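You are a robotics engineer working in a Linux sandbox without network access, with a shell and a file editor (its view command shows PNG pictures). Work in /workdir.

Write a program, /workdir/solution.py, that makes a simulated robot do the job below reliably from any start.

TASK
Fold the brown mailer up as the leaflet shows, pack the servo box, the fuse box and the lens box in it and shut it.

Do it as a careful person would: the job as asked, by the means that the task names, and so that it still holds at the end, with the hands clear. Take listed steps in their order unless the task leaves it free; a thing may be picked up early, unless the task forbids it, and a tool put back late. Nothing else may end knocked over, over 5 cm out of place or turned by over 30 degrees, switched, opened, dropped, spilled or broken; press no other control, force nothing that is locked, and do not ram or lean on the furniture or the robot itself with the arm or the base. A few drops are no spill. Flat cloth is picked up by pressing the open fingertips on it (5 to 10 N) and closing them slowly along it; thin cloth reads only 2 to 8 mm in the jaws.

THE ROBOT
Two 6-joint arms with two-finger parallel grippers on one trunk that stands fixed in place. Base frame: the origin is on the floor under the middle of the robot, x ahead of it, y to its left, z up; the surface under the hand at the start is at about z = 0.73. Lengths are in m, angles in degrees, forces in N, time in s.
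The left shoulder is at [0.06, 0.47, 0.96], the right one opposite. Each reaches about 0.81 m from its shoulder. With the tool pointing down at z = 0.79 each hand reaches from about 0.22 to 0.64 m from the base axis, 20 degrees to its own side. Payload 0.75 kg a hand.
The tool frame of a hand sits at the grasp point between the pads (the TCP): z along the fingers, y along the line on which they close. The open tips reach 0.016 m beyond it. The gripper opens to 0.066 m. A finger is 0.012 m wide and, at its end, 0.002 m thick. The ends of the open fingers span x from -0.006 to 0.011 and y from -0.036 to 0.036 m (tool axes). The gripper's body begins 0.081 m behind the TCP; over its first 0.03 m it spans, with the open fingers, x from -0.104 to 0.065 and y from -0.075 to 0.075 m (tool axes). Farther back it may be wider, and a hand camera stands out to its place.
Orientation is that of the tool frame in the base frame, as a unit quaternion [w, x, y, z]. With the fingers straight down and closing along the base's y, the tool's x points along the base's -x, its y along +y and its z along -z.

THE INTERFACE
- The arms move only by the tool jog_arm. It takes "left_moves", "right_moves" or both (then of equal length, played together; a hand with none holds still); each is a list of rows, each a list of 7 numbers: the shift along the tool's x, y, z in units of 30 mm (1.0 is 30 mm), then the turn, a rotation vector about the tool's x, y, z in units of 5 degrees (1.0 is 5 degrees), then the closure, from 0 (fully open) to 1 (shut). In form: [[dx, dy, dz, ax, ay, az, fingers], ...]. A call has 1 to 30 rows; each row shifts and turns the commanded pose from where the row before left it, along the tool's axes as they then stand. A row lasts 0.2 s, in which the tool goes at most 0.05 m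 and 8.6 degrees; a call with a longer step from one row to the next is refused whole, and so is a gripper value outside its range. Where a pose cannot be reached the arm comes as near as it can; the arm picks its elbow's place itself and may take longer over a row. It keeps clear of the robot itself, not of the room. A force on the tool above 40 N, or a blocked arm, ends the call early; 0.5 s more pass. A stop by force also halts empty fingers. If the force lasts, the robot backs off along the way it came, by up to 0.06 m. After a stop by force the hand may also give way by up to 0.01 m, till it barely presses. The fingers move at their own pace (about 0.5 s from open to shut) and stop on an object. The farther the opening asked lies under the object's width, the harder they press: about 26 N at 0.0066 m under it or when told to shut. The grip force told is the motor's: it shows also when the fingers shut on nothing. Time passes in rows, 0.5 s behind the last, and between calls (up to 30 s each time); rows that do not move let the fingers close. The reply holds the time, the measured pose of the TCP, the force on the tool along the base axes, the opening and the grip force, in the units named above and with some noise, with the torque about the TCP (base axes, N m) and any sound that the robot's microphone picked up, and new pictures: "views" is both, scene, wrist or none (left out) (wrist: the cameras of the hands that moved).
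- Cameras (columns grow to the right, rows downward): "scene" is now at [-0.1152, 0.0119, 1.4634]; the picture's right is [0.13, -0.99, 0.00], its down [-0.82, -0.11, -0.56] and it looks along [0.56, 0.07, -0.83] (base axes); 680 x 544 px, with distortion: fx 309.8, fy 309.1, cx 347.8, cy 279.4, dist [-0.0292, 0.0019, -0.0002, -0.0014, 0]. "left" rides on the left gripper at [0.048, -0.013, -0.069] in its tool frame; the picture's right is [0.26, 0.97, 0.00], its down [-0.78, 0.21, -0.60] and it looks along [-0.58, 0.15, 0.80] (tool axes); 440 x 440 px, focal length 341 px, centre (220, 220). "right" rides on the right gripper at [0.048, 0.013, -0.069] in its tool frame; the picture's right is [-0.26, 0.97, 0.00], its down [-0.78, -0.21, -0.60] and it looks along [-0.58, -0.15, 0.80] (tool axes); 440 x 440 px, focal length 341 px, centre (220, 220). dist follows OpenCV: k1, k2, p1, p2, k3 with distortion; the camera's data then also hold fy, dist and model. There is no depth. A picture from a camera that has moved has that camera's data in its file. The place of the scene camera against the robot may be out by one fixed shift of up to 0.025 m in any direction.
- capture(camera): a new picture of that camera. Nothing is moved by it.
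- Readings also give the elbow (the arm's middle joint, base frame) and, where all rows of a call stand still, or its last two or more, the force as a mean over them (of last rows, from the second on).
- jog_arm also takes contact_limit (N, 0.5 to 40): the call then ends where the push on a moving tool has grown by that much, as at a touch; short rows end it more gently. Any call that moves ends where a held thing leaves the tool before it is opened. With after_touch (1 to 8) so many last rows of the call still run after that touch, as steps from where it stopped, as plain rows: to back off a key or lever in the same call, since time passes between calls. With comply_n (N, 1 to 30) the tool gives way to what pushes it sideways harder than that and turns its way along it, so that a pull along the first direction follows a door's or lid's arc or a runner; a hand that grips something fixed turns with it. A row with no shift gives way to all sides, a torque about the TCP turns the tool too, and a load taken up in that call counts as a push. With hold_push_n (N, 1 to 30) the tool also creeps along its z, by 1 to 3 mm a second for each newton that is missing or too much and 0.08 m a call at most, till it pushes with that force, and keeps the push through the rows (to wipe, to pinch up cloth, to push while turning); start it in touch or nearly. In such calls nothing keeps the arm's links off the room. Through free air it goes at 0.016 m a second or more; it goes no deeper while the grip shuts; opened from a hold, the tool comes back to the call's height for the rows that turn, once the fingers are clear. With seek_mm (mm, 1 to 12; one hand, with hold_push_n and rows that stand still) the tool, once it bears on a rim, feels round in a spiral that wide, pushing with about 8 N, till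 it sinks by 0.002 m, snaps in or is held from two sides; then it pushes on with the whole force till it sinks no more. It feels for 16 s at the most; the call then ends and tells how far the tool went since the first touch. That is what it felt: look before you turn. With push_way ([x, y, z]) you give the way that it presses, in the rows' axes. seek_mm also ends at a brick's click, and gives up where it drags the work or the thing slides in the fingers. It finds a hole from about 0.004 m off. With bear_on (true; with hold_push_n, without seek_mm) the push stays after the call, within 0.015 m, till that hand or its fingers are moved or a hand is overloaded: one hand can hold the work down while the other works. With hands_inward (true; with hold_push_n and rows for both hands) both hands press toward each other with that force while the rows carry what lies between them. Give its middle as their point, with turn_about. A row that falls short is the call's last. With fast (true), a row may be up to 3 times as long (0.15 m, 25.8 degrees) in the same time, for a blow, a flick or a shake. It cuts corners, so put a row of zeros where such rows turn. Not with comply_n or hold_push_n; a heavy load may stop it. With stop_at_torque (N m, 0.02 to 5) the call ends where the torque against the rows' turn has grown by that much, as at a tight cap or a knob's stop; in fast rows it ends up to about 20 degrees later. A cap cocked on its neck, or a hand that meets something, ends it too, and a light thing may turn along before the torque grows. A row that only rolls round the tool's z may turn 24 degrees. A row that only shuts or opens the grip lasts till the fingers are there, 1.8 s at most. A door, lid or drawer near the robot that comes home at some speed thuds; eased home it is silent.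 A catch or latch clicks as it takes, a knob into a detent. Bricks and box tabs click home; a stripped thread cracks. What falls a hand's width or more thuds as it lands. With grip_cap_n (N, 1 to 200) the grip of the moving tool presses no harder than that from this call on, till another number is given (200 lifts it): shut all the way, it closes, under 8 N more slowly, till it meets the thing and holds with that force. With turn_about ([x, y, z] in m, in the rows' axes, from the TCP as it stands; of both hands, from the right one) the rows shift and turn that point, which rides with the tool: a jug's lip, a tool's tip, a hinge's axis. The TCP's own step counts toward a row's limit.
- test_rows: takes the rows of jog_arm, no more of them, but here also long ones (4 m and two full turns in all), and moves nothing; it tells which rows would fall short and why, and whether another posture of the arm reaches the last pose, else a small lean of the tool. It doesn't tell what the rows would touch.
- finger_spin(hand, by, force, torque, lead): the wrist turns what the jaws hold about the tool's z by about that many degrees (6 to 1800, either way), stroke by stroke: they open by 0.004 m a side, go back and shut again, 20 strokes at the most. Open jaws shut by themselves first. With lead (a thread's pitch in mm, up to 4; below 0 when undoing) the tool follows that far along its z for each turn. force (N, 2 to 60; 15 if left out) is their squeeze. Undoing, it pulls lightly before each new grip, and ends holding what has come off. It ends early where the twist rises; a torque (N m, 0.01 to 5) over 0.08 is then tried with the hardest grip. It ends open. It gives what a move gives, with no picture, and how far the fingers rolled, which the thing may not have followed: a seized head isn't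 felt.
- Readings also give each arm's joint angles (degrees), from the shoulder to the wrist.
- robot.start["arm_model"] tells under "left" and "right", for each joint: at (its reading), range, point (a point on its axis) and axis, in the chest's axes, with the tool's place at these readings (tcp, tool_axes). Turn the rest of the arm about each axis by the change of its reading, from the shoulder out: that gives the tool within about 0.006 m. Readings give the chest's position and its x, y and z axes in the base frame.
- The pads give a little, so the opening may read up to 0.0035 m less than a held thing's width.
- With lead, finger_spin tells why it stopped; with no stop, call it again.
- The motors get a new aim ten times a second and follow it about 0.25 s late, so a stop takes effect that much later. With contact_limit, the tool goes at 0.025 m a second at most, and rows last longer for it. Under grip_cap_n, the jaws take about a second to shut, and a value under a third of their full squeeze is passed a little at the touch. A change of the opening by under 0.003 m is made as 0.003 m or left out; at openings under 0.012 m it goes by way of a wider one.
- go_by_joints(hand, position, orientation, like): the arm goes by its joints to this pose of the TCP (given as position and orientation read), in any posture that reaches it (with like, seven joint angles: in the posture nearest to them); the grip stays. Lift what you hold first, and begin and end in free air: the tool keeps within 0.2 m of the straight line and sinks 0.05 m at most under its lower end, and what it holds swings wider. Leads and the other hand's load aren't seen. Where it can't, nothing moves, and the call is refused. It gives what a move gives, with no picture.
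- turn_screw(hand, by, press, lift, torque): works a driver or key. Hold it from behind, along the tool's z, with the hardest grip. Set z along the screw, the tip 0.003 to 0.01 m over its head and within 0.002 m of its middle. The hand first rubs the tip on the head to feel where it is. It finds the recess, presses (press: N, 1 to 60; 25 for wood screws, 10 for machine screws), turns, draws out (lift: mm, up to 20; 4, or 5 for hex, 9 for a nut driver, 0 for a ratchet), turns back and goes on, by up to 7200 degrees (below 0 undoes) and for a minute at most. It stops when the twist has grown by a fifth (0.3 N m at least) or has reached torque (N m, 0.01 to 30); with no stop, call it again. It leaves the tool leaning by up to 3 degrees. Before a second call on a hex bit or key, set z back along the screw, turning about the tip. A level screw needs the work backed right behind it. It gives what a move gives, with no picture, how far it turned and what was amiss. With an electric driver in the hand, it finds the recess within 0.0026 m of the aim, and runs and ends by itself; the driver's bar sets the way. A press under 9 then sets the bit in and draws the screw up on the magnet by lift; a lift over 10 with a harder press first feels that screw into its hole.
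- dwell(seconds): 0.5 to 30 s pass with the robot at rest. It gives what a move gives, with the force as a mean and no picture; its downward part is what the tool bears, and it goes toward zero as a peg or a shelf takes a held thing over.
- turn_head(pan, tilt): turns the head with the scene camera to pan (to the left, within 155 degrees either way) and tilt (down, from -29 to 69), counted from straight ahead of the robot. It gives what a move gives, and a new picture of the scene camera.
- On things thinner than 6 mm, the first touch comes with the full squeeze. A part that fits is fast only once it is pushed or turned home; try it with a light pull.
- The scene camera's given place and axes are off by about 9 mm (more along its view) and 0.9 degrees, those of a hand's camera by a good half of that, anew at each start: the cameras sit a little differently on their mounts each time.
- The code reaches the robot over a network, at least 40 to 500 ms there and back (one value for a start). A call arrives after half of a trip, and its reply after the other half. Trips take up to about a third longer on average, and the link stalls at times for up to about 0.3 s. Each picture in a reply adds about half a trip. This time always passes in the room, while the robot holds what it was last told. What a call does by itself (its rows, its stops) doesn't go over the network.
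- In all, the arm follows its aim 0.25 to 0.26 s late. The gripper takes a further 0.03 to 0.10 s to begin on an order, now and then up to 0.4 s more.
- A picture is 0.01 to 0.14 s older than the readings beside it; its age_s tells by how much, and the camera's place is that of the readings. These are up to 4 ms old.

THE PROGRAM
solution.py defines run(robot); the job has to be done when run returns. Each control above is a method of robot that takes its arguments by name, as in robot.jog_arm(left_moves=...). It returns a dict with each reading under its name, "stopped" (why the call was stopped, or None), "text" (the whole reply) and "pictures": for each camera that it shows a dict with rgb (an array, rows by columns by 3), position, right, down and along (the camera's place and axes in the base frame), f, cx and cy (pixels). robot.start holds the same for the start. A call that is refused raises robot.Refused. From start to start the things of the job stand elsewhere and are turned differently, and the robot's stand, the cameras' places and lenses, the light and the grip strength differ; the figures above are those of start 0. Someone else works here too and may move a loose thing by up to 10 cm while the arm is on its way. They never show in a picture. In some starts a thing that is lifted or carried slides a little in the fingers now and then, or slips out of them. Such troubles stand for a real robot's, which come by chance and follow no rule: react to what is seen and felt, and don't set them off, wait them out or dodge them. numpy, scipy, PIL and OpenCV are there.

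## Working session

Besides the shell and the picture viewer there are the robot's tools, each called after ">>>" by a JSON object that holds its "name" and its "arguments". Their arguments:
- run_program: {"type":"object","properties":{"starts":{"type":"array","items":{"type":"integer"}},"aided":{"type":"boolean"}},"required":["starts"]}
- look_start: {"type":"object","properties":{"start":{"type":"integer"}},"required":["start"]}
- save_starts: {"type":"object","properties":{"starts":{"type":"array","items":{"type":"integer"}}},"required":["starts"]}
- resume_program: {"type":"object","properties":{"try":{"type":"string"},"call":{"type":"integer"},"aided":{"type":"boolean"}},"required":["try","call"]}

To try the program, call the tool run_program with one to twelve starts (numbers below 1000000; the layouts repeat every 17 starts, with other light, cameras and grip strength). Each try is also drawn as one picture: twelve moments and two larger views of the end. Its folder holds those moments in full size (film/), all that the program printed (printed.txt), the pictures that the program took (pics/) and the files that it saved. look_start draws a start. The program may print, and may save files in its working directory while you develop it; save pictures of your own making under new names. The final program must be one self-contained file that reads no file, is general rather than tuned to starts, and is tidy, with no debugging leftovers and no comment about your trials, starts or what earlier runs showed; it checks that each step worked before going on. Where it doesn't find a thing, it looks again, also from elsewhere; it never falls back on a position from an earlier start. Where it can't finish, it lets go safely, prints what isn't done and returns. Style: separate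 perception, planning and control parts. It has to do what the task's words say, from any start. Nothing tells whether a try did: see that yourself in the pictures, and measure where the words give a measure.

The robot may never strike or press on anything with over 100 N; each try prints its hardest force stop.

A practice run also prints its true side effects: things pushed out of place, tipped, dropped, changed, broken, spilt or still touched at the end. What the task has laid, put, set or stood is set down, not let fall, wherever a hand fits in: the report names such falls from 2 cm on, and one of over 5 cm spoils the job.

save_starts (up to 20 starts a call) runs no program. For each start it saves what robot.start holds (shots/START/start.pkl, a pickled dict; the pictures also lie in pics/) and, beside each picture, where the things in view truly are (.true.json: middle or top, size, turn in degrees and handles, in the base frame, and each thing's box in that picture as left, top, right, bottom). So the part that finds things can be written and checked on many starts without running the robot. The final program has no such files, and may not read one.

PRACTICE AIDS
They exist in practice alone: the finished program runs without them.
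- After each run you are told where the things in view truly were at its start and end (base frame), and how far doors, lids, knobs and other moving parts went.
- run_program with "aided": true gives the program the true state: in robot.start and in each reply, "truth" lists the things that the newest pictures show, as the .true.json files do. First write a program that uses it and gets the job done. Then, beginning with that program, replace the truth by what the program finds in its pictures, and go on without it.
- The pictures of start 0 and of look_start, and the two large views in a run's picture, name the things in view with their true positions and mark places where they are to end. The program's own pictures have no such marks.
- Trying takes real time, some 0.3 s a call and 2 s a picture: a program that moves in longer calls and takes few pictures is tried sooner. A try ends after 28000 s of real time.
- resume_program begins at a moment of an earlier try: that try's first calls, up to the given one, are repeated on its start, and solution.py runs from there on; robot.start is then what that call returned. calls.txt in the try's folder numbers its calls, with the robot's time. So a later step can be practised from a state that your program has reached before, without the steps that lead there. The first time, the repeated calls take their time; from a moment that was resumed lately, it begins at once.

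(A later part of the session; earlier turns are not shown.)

>>> {"name": "resume_program", "arguments": {"try": "041_start4", "call": 184, "aided": true}}

```text
start 4: the program ran to its end; ended at 514 s after 44 calls; force stops 0; side effects: mailer right side is still touched; mailer right inner is still touched; mailer left front ear is still touched; mailer left back ear is still touched; picture: runs/050_start4/film.png
truly, at the start (base frame, m): brown mailer middle [0.306, 0.06, 0.731], turned -89.0 degrees; servo box middle [0.438, -0.231, 0.739], turned -18.0 degrees; brown mailer inside top [0.31, 0.06, 0.733], turned -89.0 degrees; fuse box middle [0.296, 0.344, 0.739], turned -11.0 degrees; lens box middle [0.403, 0.298, 0.739], turned 87.0 degrees; brown mailer right outer wall middle [0.307, -0.063, 0.731], turned to -0.0 degrees (shut 90.0, open 0.0); brown mailer right wall top middle [0.307, -0.096, 0.731], turned to 0.0 degrees (shut 90.0, open 0.0); brown mailer right back ear middle [0.392, -0.054, 0.731], turned to 0.0 degrees (shut 90.0, open 0.0); brown mailer right inner wall middle [0.308, -0.129, 0.731], turned to 0.0 degrees (shut 90.0, open 0.0); brown mailer left back ear middle [0.39, 0.175, 0.731], turned to 0.0 degrees (shut 90.0, open 0.0); brown mailer right front ear middle [0.222, -0.056, 0.731], turned to -0.0 degrees (shut 90.0, open 0.0); brown mailer left inner wall middle [0.304, 0.248, 0.731], turned to 0.0 degrees (shut 90.0, open 0.0); brown mailer left wall top middle [0.305, 0.215, 0.731], turned to 0.0 degrees (shut 90.0, open 0.0); brown mailer right lid wing middle [0.478, -0.043, 0.731], turned to 0.0 degrees (shut 90.0, open 0.0); brown mailer back wall middle [0.392, 0.06, 0.731], turned to -0.0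 degrees (shut 90.0, open 0.0); brown mailer left outer wall middle [0.305, 0.183, 0.731], turned to -0.0 degrees (shut 90.0, open 0.0)
truly, at the end (base frame, m): brown mailer middle [0.39, 0.011, 0.731], turned -85.0 degrees; brown mailer inside top [0.394, 0.012, 0.733], turned -85.0 degrees; fuse box middle [0.296, 0.344, 0.739], turned -11.0 degrees; lens box middle [0.403, 0.298, 0.739], turned 87.0 degrees; brown mailer right wall top middle [0.398, -0.081, 0.794], turned to 30.8 degrees (shut 90.0, open 0.0); brown mailer right inner wall middle [0.397, -0.061, 0.773], turned to 112.8 degrees (shut 90.0, open 0.0); brown mailer right outer wall middle [0.398, -0.082, 0.761], turned to 89.4 degrees (shut 90.0, open 0.0); brown mailer right back ear middle [0.429, -0.076, 0.759], turned to 89.5 degrees (shut 90.0, open 0.0); brown mailer left back ear middle [0.413, 0.1, 0.759], turned to 97.4 degrees (shut 90.0, open 0.0); brown mailer left front ear middle [0.341, 0.095, 0.766], turned to 94.7 degrees (shut 90.0, open 0.0); brown mailer left outer wall middle [0.379, 0.134, 0.732], turned to 0.3 degrees (shut 90.0, open 0.0); brown mailer right lid wing middle [0.455, -0.087, 0.846], turned to -3.0 degrees (shut 90.0, open 0.0); brown mailer left lid wing middle [0.435, 0.119, 0.846], turned to -0.7 degrees (shut 90.0, open 0.0); brown mailer left wall top middle [0.376, 0.166, 0.732], turned to -0.2 degrees (shut 90.0, open 0.0); brown mailer back wall middle [0.445, 0.016, 0.761], turned to 91.7 degrees (shut 90.0, open 0.0); brown mailer front wall middle [0.325, 0.005, 0.76], turned to 73.5 degrees (shut 90.0, open 0.0)
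truly, parts that move: brown mailer right outer wall turns from 90 (shut) to 0 (open) degrees: -0 at the start, -0.1 to 90.7 on the way, 89.4 at the end; brown mailer right wall top turns from 90 (shut) to 0 (open) degrees: 0 at the start, -3.6 to 30.8 on the way, 30.8 at the end; brown mailer right back ear turns from 90 (shut) to 0 (open) degrees: 0 at the start, 0 to 93.2 on the way, 89.5 at the end; brown mailer right inner wall turns from 90 (shut) to 0 (open) degrees: 0 at the start, 0 to 116 on the way, 112.8 at the end; brown mailer left back ear turns from 90 (shut) to 0 (open) degrees: 0 at the start, 0 to 97.9 on the way, 97.4 at the end; brown mailer right front ear turns from 90 (shut) to 0 (open) degrees: -0 at the start, -0 to 96.6 on the way, 89.3 at the end; brown mailer left inner wall turns from 90 (shut) to 0 (open) degrees: 0 at the start, 0 to 23.3 on the way, 23.3 at the end; brown mailer left wall top turns from 90 (shut) to 0 (open) degrees: 0 at the start, -0.2 to 0 on the way, -0.2 at the end
```

```bash
cd /workdir; bash dev/L 177 | sed -E 's/ (lfe|lbe|li|rfe|rbe)=[0-9]+//g'
```

```text
/workdir/runs/050_start4
#185 ears l:-2,74,77 e-1,-1,-0 F-4,4,4 w65.6/0 M390,6,6 ri=20
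#186 ears l:2,74,67 e1,-1,2 F-4,3,4 w65.6/0 M390,6,6 ri=20
#187 ears l:5,76,65 e6,1,0 F6,-2,9 w65.0/0 M390,6,6 ri=20
#188 ears l:2,74,58 e3,-1,1 F-3,3,12 w30.0/0 M390,6,6 ri=20
#189 ears l:2,74,57 e3,-1,1 F4,-3,17 w29.2/0 M390,6,6 ri=20
#190 ears M390,6,6 ri=20 scene
#191 ears r:-10,-220,175 e-0,0,-2 F1,1,-4 w66.0/0 M390,6,6 f=74 b=77
== H at call 211 M389,13,6 lw=-2 ro=90 rt=17 ri=56
   near l:lw=4
#212 upright l:-3,72,45 e-2,-1,-3 F-7,6,18 w9.6/0 M390,13,6 rw=-4 ro=90 rt=17 ri=57
#213 upright M390,13,6 rw=-4 ro=90 rt=17 ri=57 scene
#214 wall3.5 r:10,-52,74 e2,4,3 F-4,-5,5 w55.2/0 M390,13,6 rw=-4 ro=90 rt=17 ri=67
#215 wall4.0 r:10,-51,67 e2,4,2 F-3,-5,5 w58.4/1 M390,13,6 rw=-4 ro=90 rt=17 ri=77
#216 wall4.5 r:10,-54,57 e1,3,3 F-3,-5,4 w52.4/0 M390,13,6 rw=-3 ro=90 rt=17 ri=95
#217 wall5.0 r:11,-54,51 e2,8,8 F-3,-5,9 w46.2/0 M390,13,6 rw=-4 ro=90 rt=15 ri=104
#218 wall5.5 r:10,-57,44 e1,9,7 F0,2,6 w37.2/2 M390,12,6 rw=-3 ro=90 rt=16 ri=115
#219 wall6.0 r:10,-61,44 e1,11,12 F-2,3,14 w30.6/17 M390,11,5 rw=-3 ro=90 rt=18 ri=116
== S1 at call 219 M390,11,5 rw=-3 ro=90 rt=18 ri=116
#220 pinch r:15,-64,44 e4,11,13 F-3,-6,13 w28.8/26 M390,11,5 rw=-3 ro=90 rt=20 ri=116
#221 pinch r:15,-65,44 e4,11,13 F-3,-5,12 w27.8/31 M390,11,5 rw=-3 ro=90 rt=21 ri=116
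== S2 at call 221 M390,11,5 rw=-3 ro=90 rt=21 ri=116
#222 light r:15,-64,44 e4,11,13 F-3,-4,12 w29.6/5 M390,11,5 rw=-3 ro=90 rt=22 ri=113
#223 light r:15,-64,44 e4,11,12 F5,9,2 w29.8/5 M390,11,5 rw=-3 ro=90 rt=22 ri=113
#224 hard r:15,-65,44 e4,10,12 F3,7,2 w28.4/11 M390,11,5 rw=-3 ro=90 rt=22 ri=115
#225 roll r:15,-66,42 e4,9,13 F-5,-5,14 w28.2/15 M390,11,5 rw=-3 ro=90 rt=27 ri=114
#226 down r:15,-67,42 e4,9,14 F7,10,14 w27.2/12 M390,11,5 rw=-3 ro=90 rt=27 ri=113
#227 down r:15,-68,41 e3,9,12 F6,7,30 w26.0/12 M390,11,5 rw=-3 ro=89 rt=31 ri=113
== S3 at call 227 M390,11,5 rw=-3 ro=89 rt=31 ri=113
#228 down M390,11,5 rw=-3 ro=89 rt=31 ri=113 left
```

```bash
cd /workdir; ls; ls src dev; wc -l src/* dev/*.py; cat dev/mk.py; cat dev/L
```

```text
__pycache__
dev
pics
runs
shots
solution.py
src
start0
dev:
L
base.py
cal0.py
cal1.py
cal2.py
cal3.py
e1.py
e2.py
f1.py
ff.py
hook.py
kin.py
kin0.py
last.sh
lib.py
lib0.py
lib1.py
maps.py
mk.py
mk.sh
mont.py
opt.py
plot.py
stiff.py
x0.py
x1.py
x2.py
x3.py

src:
a_geom.py
b_model.py
c_belief.py
k_control.py
m_plan.py
  135 src/a_geom.py
   99 src/b_model.py
  262 src/c_belief.py
  166 src/k_control.py
   61 src/m_plan.py
   20 dev/base.py
   18 dev/cal0.py
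   74 dev/cal1.py
   26 dev/cal2.py
   37 dev/cal3.py
   36 dev/e1.py
   25 dev/e2.py
   20 dev/f1.py
   23 dev/ff.py
   86 dev/hook.py
   18 dev/kin.py
   27 dev/kin0.py
   31 dev/lib.py
   86 dev/lib0.py
   45 dev/lib1.py
   16 dev/maps.py
   10 dev/mk.py
   13 dev/mont.py
   46 dev/opt.py
   13 dev/plot.py
   22 dev/stiff.py
  204 dev/x0.py
    4 dev/x1.py
   16 dev/x2.py
   16 dev/x3.py
 1655 total
#!/usr/bin/env python3
"""mk.py experiment.py [run stage]: src + hook + experiment -> solution.py"""
import sys,glob,zlib,base64,pickle,py_compile
src=''.join(open(f).read() for f in sorted(glob.glob('/workdir/src/[a-y]_*.py')))
state=''
if len(sys.argv)>2:
    d=sorted(glob.glob('/workdir/runs/'+sys.argv[2]+'*'))[0]; raw=open(f'{d}/state_{sys.argv[3]}.pkl','rb').read(); state=base64.b64encode(zlib.compress(raw)).decode()
    print('resume',d.split('/')[-1],'call',pickle.loads(raw)['calls'])
open('/workdir/solution.py','w').write(src+f'\nSTATE="{state}"\n'+open('/workdir/dev/hook.py').read()+''.join(open('/workdir/dev/'+f).read() for f in sys.argv[1].split(',')))
py_compile.compile('/workdir/solution.py',doraise=True)
#!/bin/bash
# L [from [to]]: log of the newest run
d=$(ls -dt /workdir/runs/* | head -1); echo $d
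awk -v a=${1:-0} -v b=${2:-99999} '/^#/{n=substr($1,2)+0} n>=a && n<=b' $d/log.txt | sed -E "s/ M([0-9]+,-?[0-9]+),73[12],/ M\1,/; s/,t0//" | sed -E "s/ (lfe|l|rw)=-?[015]\b//g" | cut -c1-${3:-220}
```

```bash
cd /workdir; cat src/a_geom.py src/b_model.py
```

```text
from collections import namedtuple

import cv2
import numpy as np
from scipy.ndimage import map_coordinates
from scipy.spatial import ConvexHull, cKDTree
from scipy.spatial.transform import Rotation

# ----------------------------------------------------------------------------
# Geometry and arm kinematics
# ----------------------------------------------------------------------------

MM = 0.001
TABLE = 0.73
X, Y, Z = np.eye(3)
DOWN = np.diag([-1.0, 1.0, -1.0])
SIDE = {"left": 1, "right": -1}
OTHER = {"left": "right", "right": "left"}


class Failure(Exception):
    """A step that cannot be completed."""


def vec(*values):
    return np.array(values, float)


def turn(axis, angle):
    """Rotation matrix about a unit axis (radians)."""
    k = np.array([[0, -axis[2], axis[1]], [axis[2], 0, -axis[0]], [-axis[1], axis[0], 0]])
    return np.eye(3) + np.sin(angle) * k + (1 - np.cos(angle)) * k @ k


def rot(axis, degrees):
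    return turn(axis, np.radians(degrees))


def from_rotvec(v):
    angle = np.linalg.norm(v)
    return turn(v / angle, angle) if angle > 1e-12 else np.eye(3)


def to_rotvec(matrix):
    return Rotation.from_matrix(matrix).as_rotvec()


def wrap(angle, period=2 * np.pi):
    return (angle + period / 2) % period - period / 2


SHOULDER = {"left": vec(0.06, 0.47, 0.96), "right": vec(0.06, -0.47, 0.96)}
UPPER_ARM, UPPER_ARM_SKEW = np.hypot(0.05955, 0.3), np.arctan2(0.05955, 0.3)
FOREARM, WRIST_TO_TCP = 0.3, 0.1997
FLANGE = np.array([[0, 0, 1.0], [0, 1, 0], [-1, 0, 0]])


def chain(hand, q):
    """Tool position, tool axes, and a point and the axis of each joint."""
    shoulder, waist = SHOULDER[hand], turn(Z, q[0])
    elbow = shoulder + waist @ turn(Y, q[1] + UPPER_ARM_SKEW) @ (UPPER_ARM * Z)
    forearm = waist @ turn(Y, q[1] + q[2] - np.pi / 2)
    wrist = elbow + FOREARM * forearm[:, 0]
    rolled = forearm @ turn(X, q[3])
    axes = rolled @ turn(Y, q[4]) @ turn(X, q[5]) @ FLANGE
    points = np.array([shoulder, shoulder, elbow, wrist, wrist, wrist])
    directions = np.array([Z, waist[:, 1], waist[:, 1], forearm[:, 0], rolled[:, 1], axes[:, 2]])
    return wrist + WRIST_TO_TCP * axes[:, 2], axes, points, directions


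def inverse_kinematics(hand, position, axes, near):
    """The joint angles nearest to `near` that give this tool pose, or None."""
    d = position - WRIST_TO_TCP * axes[:, 2] - SHOULDER[hand]
    cosine = (d @ d - UPPER_ARM ** 2 - FOREARM ** 2) / (2 * UPPER_ARM * FOREARM)
    if abs(cosine) > 1:
        return None
    bend, waist = np.arccos(cosine), np.arctan2(d[1], d[0])
    shoulder = (np.arctan2(np.hypot(d[0], d[1]), d[2]) - UPPER_ARM_SKEW
                - np.arctan2(FOREARM * np.sin(bend), UPPER_ARM + FOREARM * cosine))
    elbow = bend + UPPER_ARM_SKEW
    m = (turn(Z, waist) @ turn(Y, shoulder + elbow - np.pi / 2)).T @ axes @ FLANGE.T
    roll, pitch, spin = np.arctan2(m[1, 0], -m[2, 0]), np.arccos(np.clip(m[0, 0], -1, 1)), np.arctan2(m[0, 1], m[0, 2])
    options = [near + wrap(vec(waist, shoulder, elbow, *wrist) - near)
               for wrist in ((roll, pitch, spin), (roll + np.pi, -pitch, spin + np.pi))]
    return min(options, key=lambda q: np.abs(q - near).sum())


def upright_joints(hand, position, axes):
    """The joint angles for a tool pose with the wrist bent the usual way and not wound up, or None."""
    q = inverse_kinematics(hand, position, axes, vec(0, 0, 1.5, 0, 1, 0))
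    return q if q is None or q[4] > 0 else wrap(q * (1, 1, 1, 1, -1, 1) + (0, 0, 0, np.pi, 0, np.pi))


def read_pose(reply, hand):
    w, x, y, z = reply[hand + "_orientation"]
    return vec(*reply[hand + "_position"]), Rotation.from_quat([x, y, z, w]).as_matrix()


def read_joints(reply, hand):
    """Joint angles as the motors read them, refined by the finer reading of the tool's pose."""
    j, s = np.radians(reply[hand + "_joint angles"]), -SIDE[hand]
    coarse = vec(s * j[0], j[1], j[3], s * j[4], j[5], s * j[6])
    fine = inverse_kinematics(hand, *read_pose(reply, hand), coarse)
    return coarse if fine is None else fine


def box_corners(low, high):
    return np.array([(x, y, z) for x in (low[0], high[0]) for y in (low[1], high[1]) for z in (low[2], high[2])]) * MM


def surface_points(corners, spacing):
    """Points spread over the convex hull of some corners."""
    points = []
    for a, b, c in corners[ConvexHull(corners).simplices]:
        n = int(np.ceil(max(np.linalg.norm(d) for d in (b - a, c - a, c - b)) / spacing))
        points += [a + (b - a) * i / n + (c - a) * j / n for i in range(n + 1) for j in range(n + 1 - i)]
    points = np.vstack([corners, points])
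    return points[np.union1d(np.unique(np.round(points / spacing), axis=0, return_index=True)[1], range(len(corners)))]


# The hand, as convex solids in the tool frame. A finger's y counts from the inner face of its tip.
TIP = vec(1.5, 0, 17) * MM
FULL_OPENING = 0.066
FINGER = np.vstack([box_corners((x0, y0, z), (x1, y1, z))[::2] for z, x0, x1, y0, y1 in (
    (17, -4, 7.5, 0, 1.5), (-33, -19, 23, 5, 25), (-52, -26, 32, 7, 28), (-72, -17, 20, 8, 28))])
HAND_BODY = [box_corners((-20, -75, -95), (22, 75, -71)), box_corners((-42, -22, -130), (32, 22, -92)),
             box_corners((-36, -36, -215), (36, 36, -130)), box_corners((-104, -24, -134), (-42, 24, -92)),
             box_corners((43, -25, -89), (65, 25, -68))]
FINGER_POINTS = surface_points(FINGER, 3 * MM)
BODY_POINTS = np.vstack([surface_points(part, 8 * MM) for part in HAND_BODY])


def both_fingers(points, opening):
    return [(points + Y * opening / 2) * (1, s, 1) for s in (1, -1)]


# ----------------------------------------------------------------------------
# The mailer: a tree of rigid panels. Its frame stands on the table under the
# middle of the floor, with u toward the lid, v to the left and z up.
# ----------------------------------------------------------------------------

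CARD = 3 * MM


class Panel:
    """One panel as it lies in the flat blank; a positive fold lifts it off the table."""

    def __init__(self, parent, hinge, outward, outline):
        self.parent = parent
        self.hinge = vec(hinge[0] * MM, hinge[1] * MM, CARD / 2)
        self.outward = vec(*outward, 0)
        self.axis = np.cross(self.outward, Z)
        self.outline = np.array([(u * MM, v * MM, CARD / 2) for u, v in outline])


def mirrored(half):
    return half + [(u, -v) for u, v in reversed(half)]


def make_panels():
    panels = {
        "floor": Panel(None, (0, 0), (1, 0), mirrored([(-56.5, 93), (56.5, 93)])),
        "front": Panel("floor", (-56.5, 0), (-1, 0),
                       mirrored([(-106, 4), (-110, 9.5), (-115.7, 11.5), (-115.7, 89.7), (-56.5, 89.7)])),
        "back": Panel("floor", (56.5, 0), (1, 0), mirrored([(56.5, 89.7), (115.8, 89.7)])),
        "lid": Panel("back", (115.8, 0), (1, 0), mirrored([(115.8, 82), (225.5, 82)])),
        "tuck": Panel("lid", (225.5, 0), (1, 0),
                      mirrored([(225.5, 78), (260.3, 78), (269, 74.7), (275.3, 68.7), (279.3, 60)])),
    }
    ear = [(60.4, 89.7), (60.4, 137), (64.5, 141.5), (98.6, 141.5), (112.3, 116.6), (114.6, 89.7)]
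    wing = [(118.8, 82), (121.7, 95), (128.3, 104.8), (137.6, 114), (147.9, 122), (165.5, 132.4),
            (202.4, 132.4), (220.3, 82)]
    inner = [(-54, 159), (-51.3, 216), (-41, 216), (-39, 219), (-20, 219), (-18, 216)]
    inner += [(-u, v) for u, v in reversed(inner)]
    for side, s in SIDE.items():
        for name, parent, v, outline in (
                ("front ear", "front", 89.7, [(-u, v) for u, v in ear]),
                ("back ear", "back", 89.7, ear),
                ("wing", "lid", 82, wing),
                ("outer", "floor", 93, [(-58, 93), (-58, 152.3), (58, 152.3), (58, 93)]),
                ("top", side + " outer", 152.3, [(-54.3, 152.3), (-54, 159), (54, 159), (54.3, 152.3)]),
                ("inner", side + " top", 159, inner)):
            panels[f"{side} {name}"] = Panel(parent, (0, s * v), (0, s), [(a, s * b) for a, b in outline])
    return panels


PANELS = make_panels()
HINGES = list(PANELS)[1:]


def lineage(name):
    """The hinges between the floor and this panel."""
    return [] if name == "floor" else lineage(PANELS[name].parent) + [name]


def panel_frames(origin, axes, folds):
    """For each panel the rotation and shift that take its flat coordinates to the base frame."""
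    frames = {"floor": (axes, origin)}
    for name in HINGES:
        panel = PANELS[name]
        rotation, shift = frames[panel.parent]
        folded = rotation @ turn(panel.axis, folds[name])
        frames[name] = folded, shift + (rotation - folded) @ panel.hinge
    return frames


def inside_outline(outline, points):
    """Which points lie within a polygon (first two coordinates)."""
    a, b = outline[:, None, :2], np.roll(outline, -1, 0)[:, None, :2]
    u, v = points[..., 0], points[..., 1]
    crosses = (a[..., 1] > v) != (b[..., 1] > v)
    along = (v - a[..., 1]) / np.where(crosses, b[..., 1] - a[..., 1], 1)
    return (crosses & (u < a[..., 0] + along * (b[..., 0] - a[..., 0]))).sum(0) % 2 == 1


def rim_samples(spacing=4 * MM):
    """Points along the cut edges: panel, flat place, outward normal, and free room beyond."""
    samples = []
    for name, panel in PANELS.items():
        for a, b in zip(panel.outline, np.roll(panel.outline, -1, 0)):
            length = np.linalg.norm(b - a)
            if length < 6 * MM:
                continue
            normal = np.cross((b - a) / length, Z)
            if inside_outline(panel.outline, ((a + b) / 2 + 0.3 * MM * normal)[None])[0]:
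                normal = -normal
            count = int(length / spacing)
            samples += [(name, a + (b - a) * (k + 1) / (count + 1), normal) for k in range(count)]
    names, points, normals = (np.array(column) for column in zip(*samples))
    covered = [np.any([inside_outline(p.outline, points + reach * normals) for p in PANELS.values()], 0)
               for reach in (0.5 * MM, 4 * MM)]
    keep = ~covered[0]
    return names[keep], points[keep], normals[keep], ~covered[1][keep]
```

```bash
cd /workdir; cat src/k_control.py src/m_plan.py
```

```text
# ----------------------------------------------------------------------------
# Control
# ----------------------------------------------------------------------------

Pose = namedtuple("Pose", "position axes grip")
SAG_PER_METRE = np.radians([0, 2.65, 1.3, 5.5, 5.5, 0])
UNLOADED_PLAY = np.radians([0.3, 0.22, 0.29, 0.22, 0.13, 0.34])
JOINT_STIFFNESS = vec(55, 265, 227, 37, 37, 10)


def at_tip(point, axes, grip=1.0, finger=0):
    """The pose that puts a fingertip at a point; finger is +1 or -1 along the tool's y, 0 for between."""
    return Pose(point - axes @ (TIP + Y * finger * FULL_OPENING / 2 * (1 - grip)), axes, grip)


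def shifted(pose, by):
    return pose._replace(position=pose.position + by)


def blend(a, b, share):
    swing = from_rotvec(share * to_rotvec(a.axes.T @ b.axes))
    return Pose(a.position + share * (b.position - a.position), a.axes @ swing, b.grip)


def steps_between(a, b, step, step_angle):
    angle = np.degrees(np.linalg.norm(to_rotvec(a.axes.T @ b.axes)))
    return max(1, int(np.ceil(max(np.linalg.norm(b.position - a.position) / step, angle / step_angle) - 1e-6)))


def subdivide(paths, step, step_angle):
    """The paths of one or two hands, cut together into short steps; their first poses are left out."""
    length = max(len(path) for path in paths.values())
    paths = {hand: path + path[-1:] * (length - len(path)) for hand, path in paths.items()}
    fine = {hand: [] for hand in paths}
    for k in range(1, length):
        count = max(steps_between(path[k - 1], path[k], step, step_angle) for path in paths.values())
        for hand, path in paths.items():
            fine[hand] += [blend(path[k - 1], path[k], (i + 1) / count) for i in range(count)]
    return fine


def jog_row(a, b):
    shift = a.axes.T @ (b.position - a.position) / 0.03
    swing = np.degrees(to_rotvec(a.axes.T @ b.axes)) / 5
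    return [float(value) for value in (*shift, *swing, b.grip)]


class Arm:
    """What an arm was last told: the true pose wanted, and the command that makes up for its errors.

    `push` is the force that the hand is to exert at `pusher`, a point in the tool's frame.
    """

    def __init__(self, hand, goal, command, joints):
        self.hand, self.goal, self.command, self.joints = hand, goal, command, joints
        self.slack, self.push, self.pusher = np.zeros(6), np.zeros(3), TIP

    def command_for(self, pose, zeros):
        true = inverse_kinematics(self.hand, pose.position, pose.axes, self.joints + zeros)
        if true is None:
            raise Failure(f"the {self.hand} arm cannot reach {np.round(pose.position, 3)}")
        tool, axes, pivots, directions = chain(self.hand, true)
        sag = SAG_PER_METRE * (directions * np.cross(tool - 0.12 * axes[:, 2] - pivots, -Z)).sum(1)
        torques = (directions * np.cross(tool + axes @ self.pusher - pivots, self.push)).sum(1)
        joints = true - zeros + torques / JOINT_STIFFNESS
        play = UNLOADED_PLAY + 0.42 * np.abs(sag)
        self.slack = np.clip(self.slack + 6 * (joints - self.joints), -play, play)
        self.joints, self.goal = joints, pose
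        return Pose(*chain(self.hand, joints + self.slack - sag)[:2], pose.grip)


class Rig:
    """Moves the hands in true coordinates, with the calibration held in the belief."""

    def __init__(self, robot):
        self.robot, self.reply, self.belief, self.arms = robot, robot.start, Belief(), {}
        for hand in SIDE:
            self.resync(hand, 0.0)

    def call(self, name, **arguments):
        reply = getattr(self.robot, name)(**arguments)
        self.reply = {**self.reply, "pictures": {}, **reply}
        return self.reply

    def resync(self, hand, grip, command=None):
        """Takes the arm's command to be its measured pose, as it is after a stop."""
        command = command or Pose(*read_pose(self.reply, hand), grip)
        self.arms[hand] = Arm(hand, self.pose(hand, grip), command, read_joints(self.reply, hand))

    def pose(self, hand, grip=None):
        tool = self.belief.arm(hand, read_joints(self.reply, hand))[:2]
        return Pose(*tool, self.arms[hand].goal.grip if grip is None else grip)

    def goal(self, hand):
        return self.arms[hand].goal

    def opening(self, hand):
        return self.reply[hand + "_gripper_width"]

    def tip(self, hand, finger=0):
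        position, axes, _ = self.pose(hand)
        return position + axes @ (TIP + Y * finger * self.opening(hand) / 2)

    def force(self, hand):
        return vec(*self.reply[hand + "_contact_force"])

    def lag(self, hand):
        return self.pose(hand).position - self.goal(hand).position

    def jump(self, hand, pose):
        """Goes by the joints to a pose in free air; the command is then known exactly."""
        x, y, z, w = Rotation.from_matrix(pose.axes).as_quat()
        self.call("go_by_joints", hand=hand, position=[float(c) for c in pose.position],
                  orientation=[float(c) for c in (w, x, y, z)])
        grip = self.goal(hand).grip
        self.resync(hand, grip, pose._replace(grip=grip))

    def move(self, paths, step=0.03, step_angle=6.5, hold=0, **options):
        """Moves one or both hands along straight lines through poses."""
        wanted = subdivide({h: [self.goal(h)] + list(path) for h, path in paths.items()}, step, step_angle)
        commands = {h: [self.arms[h].command] + [self.arms[h].command_for(p, self.belief.x[ZEROS[h]]) for p in path]
                    for h, path in wanted.items()}
        commands = {h: [self.arms[h].command] + path + path[-1:] * hold
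                    for h, path in subdivide(commands, 0.048, 8.4).items()}
        for first in range(0, len(commands[next(iter(paths))]) - 1, 30):
            parts = {hand: path[first:first + 31] for hand, path in commands.items()}
            reply = self.call("jog_arm", **{hand + "_moves": [jog_row(a, b) for a, b in zip(part, part[1:])]
                                            for hand, part in parts.items()}, **options)
            for hand, part in parts.items():
                self.arms[hand].command = part[-1]
            if reply["stopped"] or "short" in reply["text"]:
                for hand, part in parts.items():
                    self.resync(hand, part[-1].grip)
                raise Failure(f"a move was cut short: {reply['stopped'] or 'out of reach'}")

    def swing(self, hand, pose):
        """The poses on the way to a pose when all joints turn evenly."""
        start, end = (upright_joints(hand, p.position, p.axes) for p in (self.goal(hand), pose))
        if start is None or end is None:
            raise Failure(f"the {hand} arm cannot reach {np.round(pose.position, 3)}")
        shares = np.linspace(0, 1, 2 + int(np.degrees(np.abs(end - start).max()) / 6))[1:]
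        return [Pose(*chain(hand, start + share * (end - start))[:2], pose.grip) for share in shares]

    def go(self, hand, *poses, **options):
        return self.move({hand: poses}, **options)

    def shift(self, hand, by, **options):
        return self.go(hand, shifted(self.goal(hand), by), **options)

    def grip(self, hand, grip, hold=2, **options):
        return self.go(hand, self.goal(hand)._replace(grip=grip), hold=hold, **options)

    def press(self, hands, force, finger=0):
        """Makes hands push down with a force at their fingertips; 0 lets go."""
        for hand in hands:
            self.arms[hand].pusher = TIP + Y * finger * self.opening(hand) / 2
        start = {hand: self.arms[hand].push for hand in hands}
        for share in (0.4, 1.0) if force else (1.0,):
            for hand in hands:
                self.arms[hand].push = start[hand] + share * (-Z * force - start[hand])
            self.move({hand: [self.goal(hand)] for hand in hands})

    def view(self, camera):
        return View(camera, self.call("capture", camera=camera))


# ----------------------------------------------------------------------------
# Planning
# ----------------------------------------------------------------------------

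def attitude(hand, lean, pitch=0, spin=0):
    """Tool axes in the mailer's frame, from fingers down and closing along v.

    The hand leans toward its own side and pitches toward the lid; a spin of 90 degrees
    turns its camera toward its own side.
    """
    s = SIDE[hand]
    return rot(Y, pitch) @ rot(X, -s * lean) @ rot(Z, -s * spin) @ DOWN


def finger_cloud(pose, finger=0):
    plus, minus = both_fingers(FINGER_POINTS, FULL_OPENING * (1 - pose.grip))
    return pose.position + {1: plus, -1: minus, 0: np.vstack([plus, minus])}[finger] @ pose.axes.T


def body_cloud(pose):
    return pose.position + BODY_POINTS @ pose.axes.T


def distance_map(outline):
    """Distance (m) from an outline on a millimetre grid, with the grid's corner."""
    corner = outline[:, :2].min(0) - 40 * MM
    cells = (outline[:, 1::-1] - corner[::-1]) / MM
    outside = np.ones(tuple(np.ceil(cells.max(0)[::-1]).astype(int) + 41), np.uint8)
    cv2.fillPoly(outside, [np.round(cells).astype(np.int32)], 0)
    return cv2.distanceTransform(outside, cv2.DIST_L2, 5) * MM, corner


PANEL_DISTANCE = {name: distance_map(panel.outline) for name, panel in PANELS.items()}


def beside_panel(name, flat):
    """How far points in flat coordinates lie beside a panel's outline (40 mm at most)."""
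    distance, corner = PANEL_DISTANCE[name]
    cells = np.clip(np.round((flat[:, :2] - corner) / MM).astype(int), 0, np.array(distance.shape) - 1)
    return distance[cells[:, 0], cells[:, 1]]


def panel_gap(frames, name, points):
    flat = (points - frames[name][1]) @ frames[name][0]
    return np.hypot(beside_panel(name, flat), flat[:, 2] - CARD / 2).min() - CARD / 2


def pushing_pose(belief, hinge, angle, spot, axes, grip=1.0, finger=0, panel=None, folds=None):
    """The pose whose fingers hold a hinge at an angle by bearing on a panel's outer face.

    The fingertip is near `spot` (flat u, v in mm); where the finger's flank would meet the panel first,
    the hand stands back by that much.
    """
    panel = panel or hinge
    rotation, shift = belief.frames({**(folds or {}), hinge: angle})[panel]
    pose = at_tip(rotation @ vec(*spot, 0) * MM + shift, axes, grip, finger)
    flat = (finger_cloud(pose, finger) - shift) @ rotation
    intrusion = flat[beside_panel(panel, flat) < 1.5 * MM, 2].max(initial=0)
    return pose._replace(position=pose.position - intrusion * rotation[:, 2])
```

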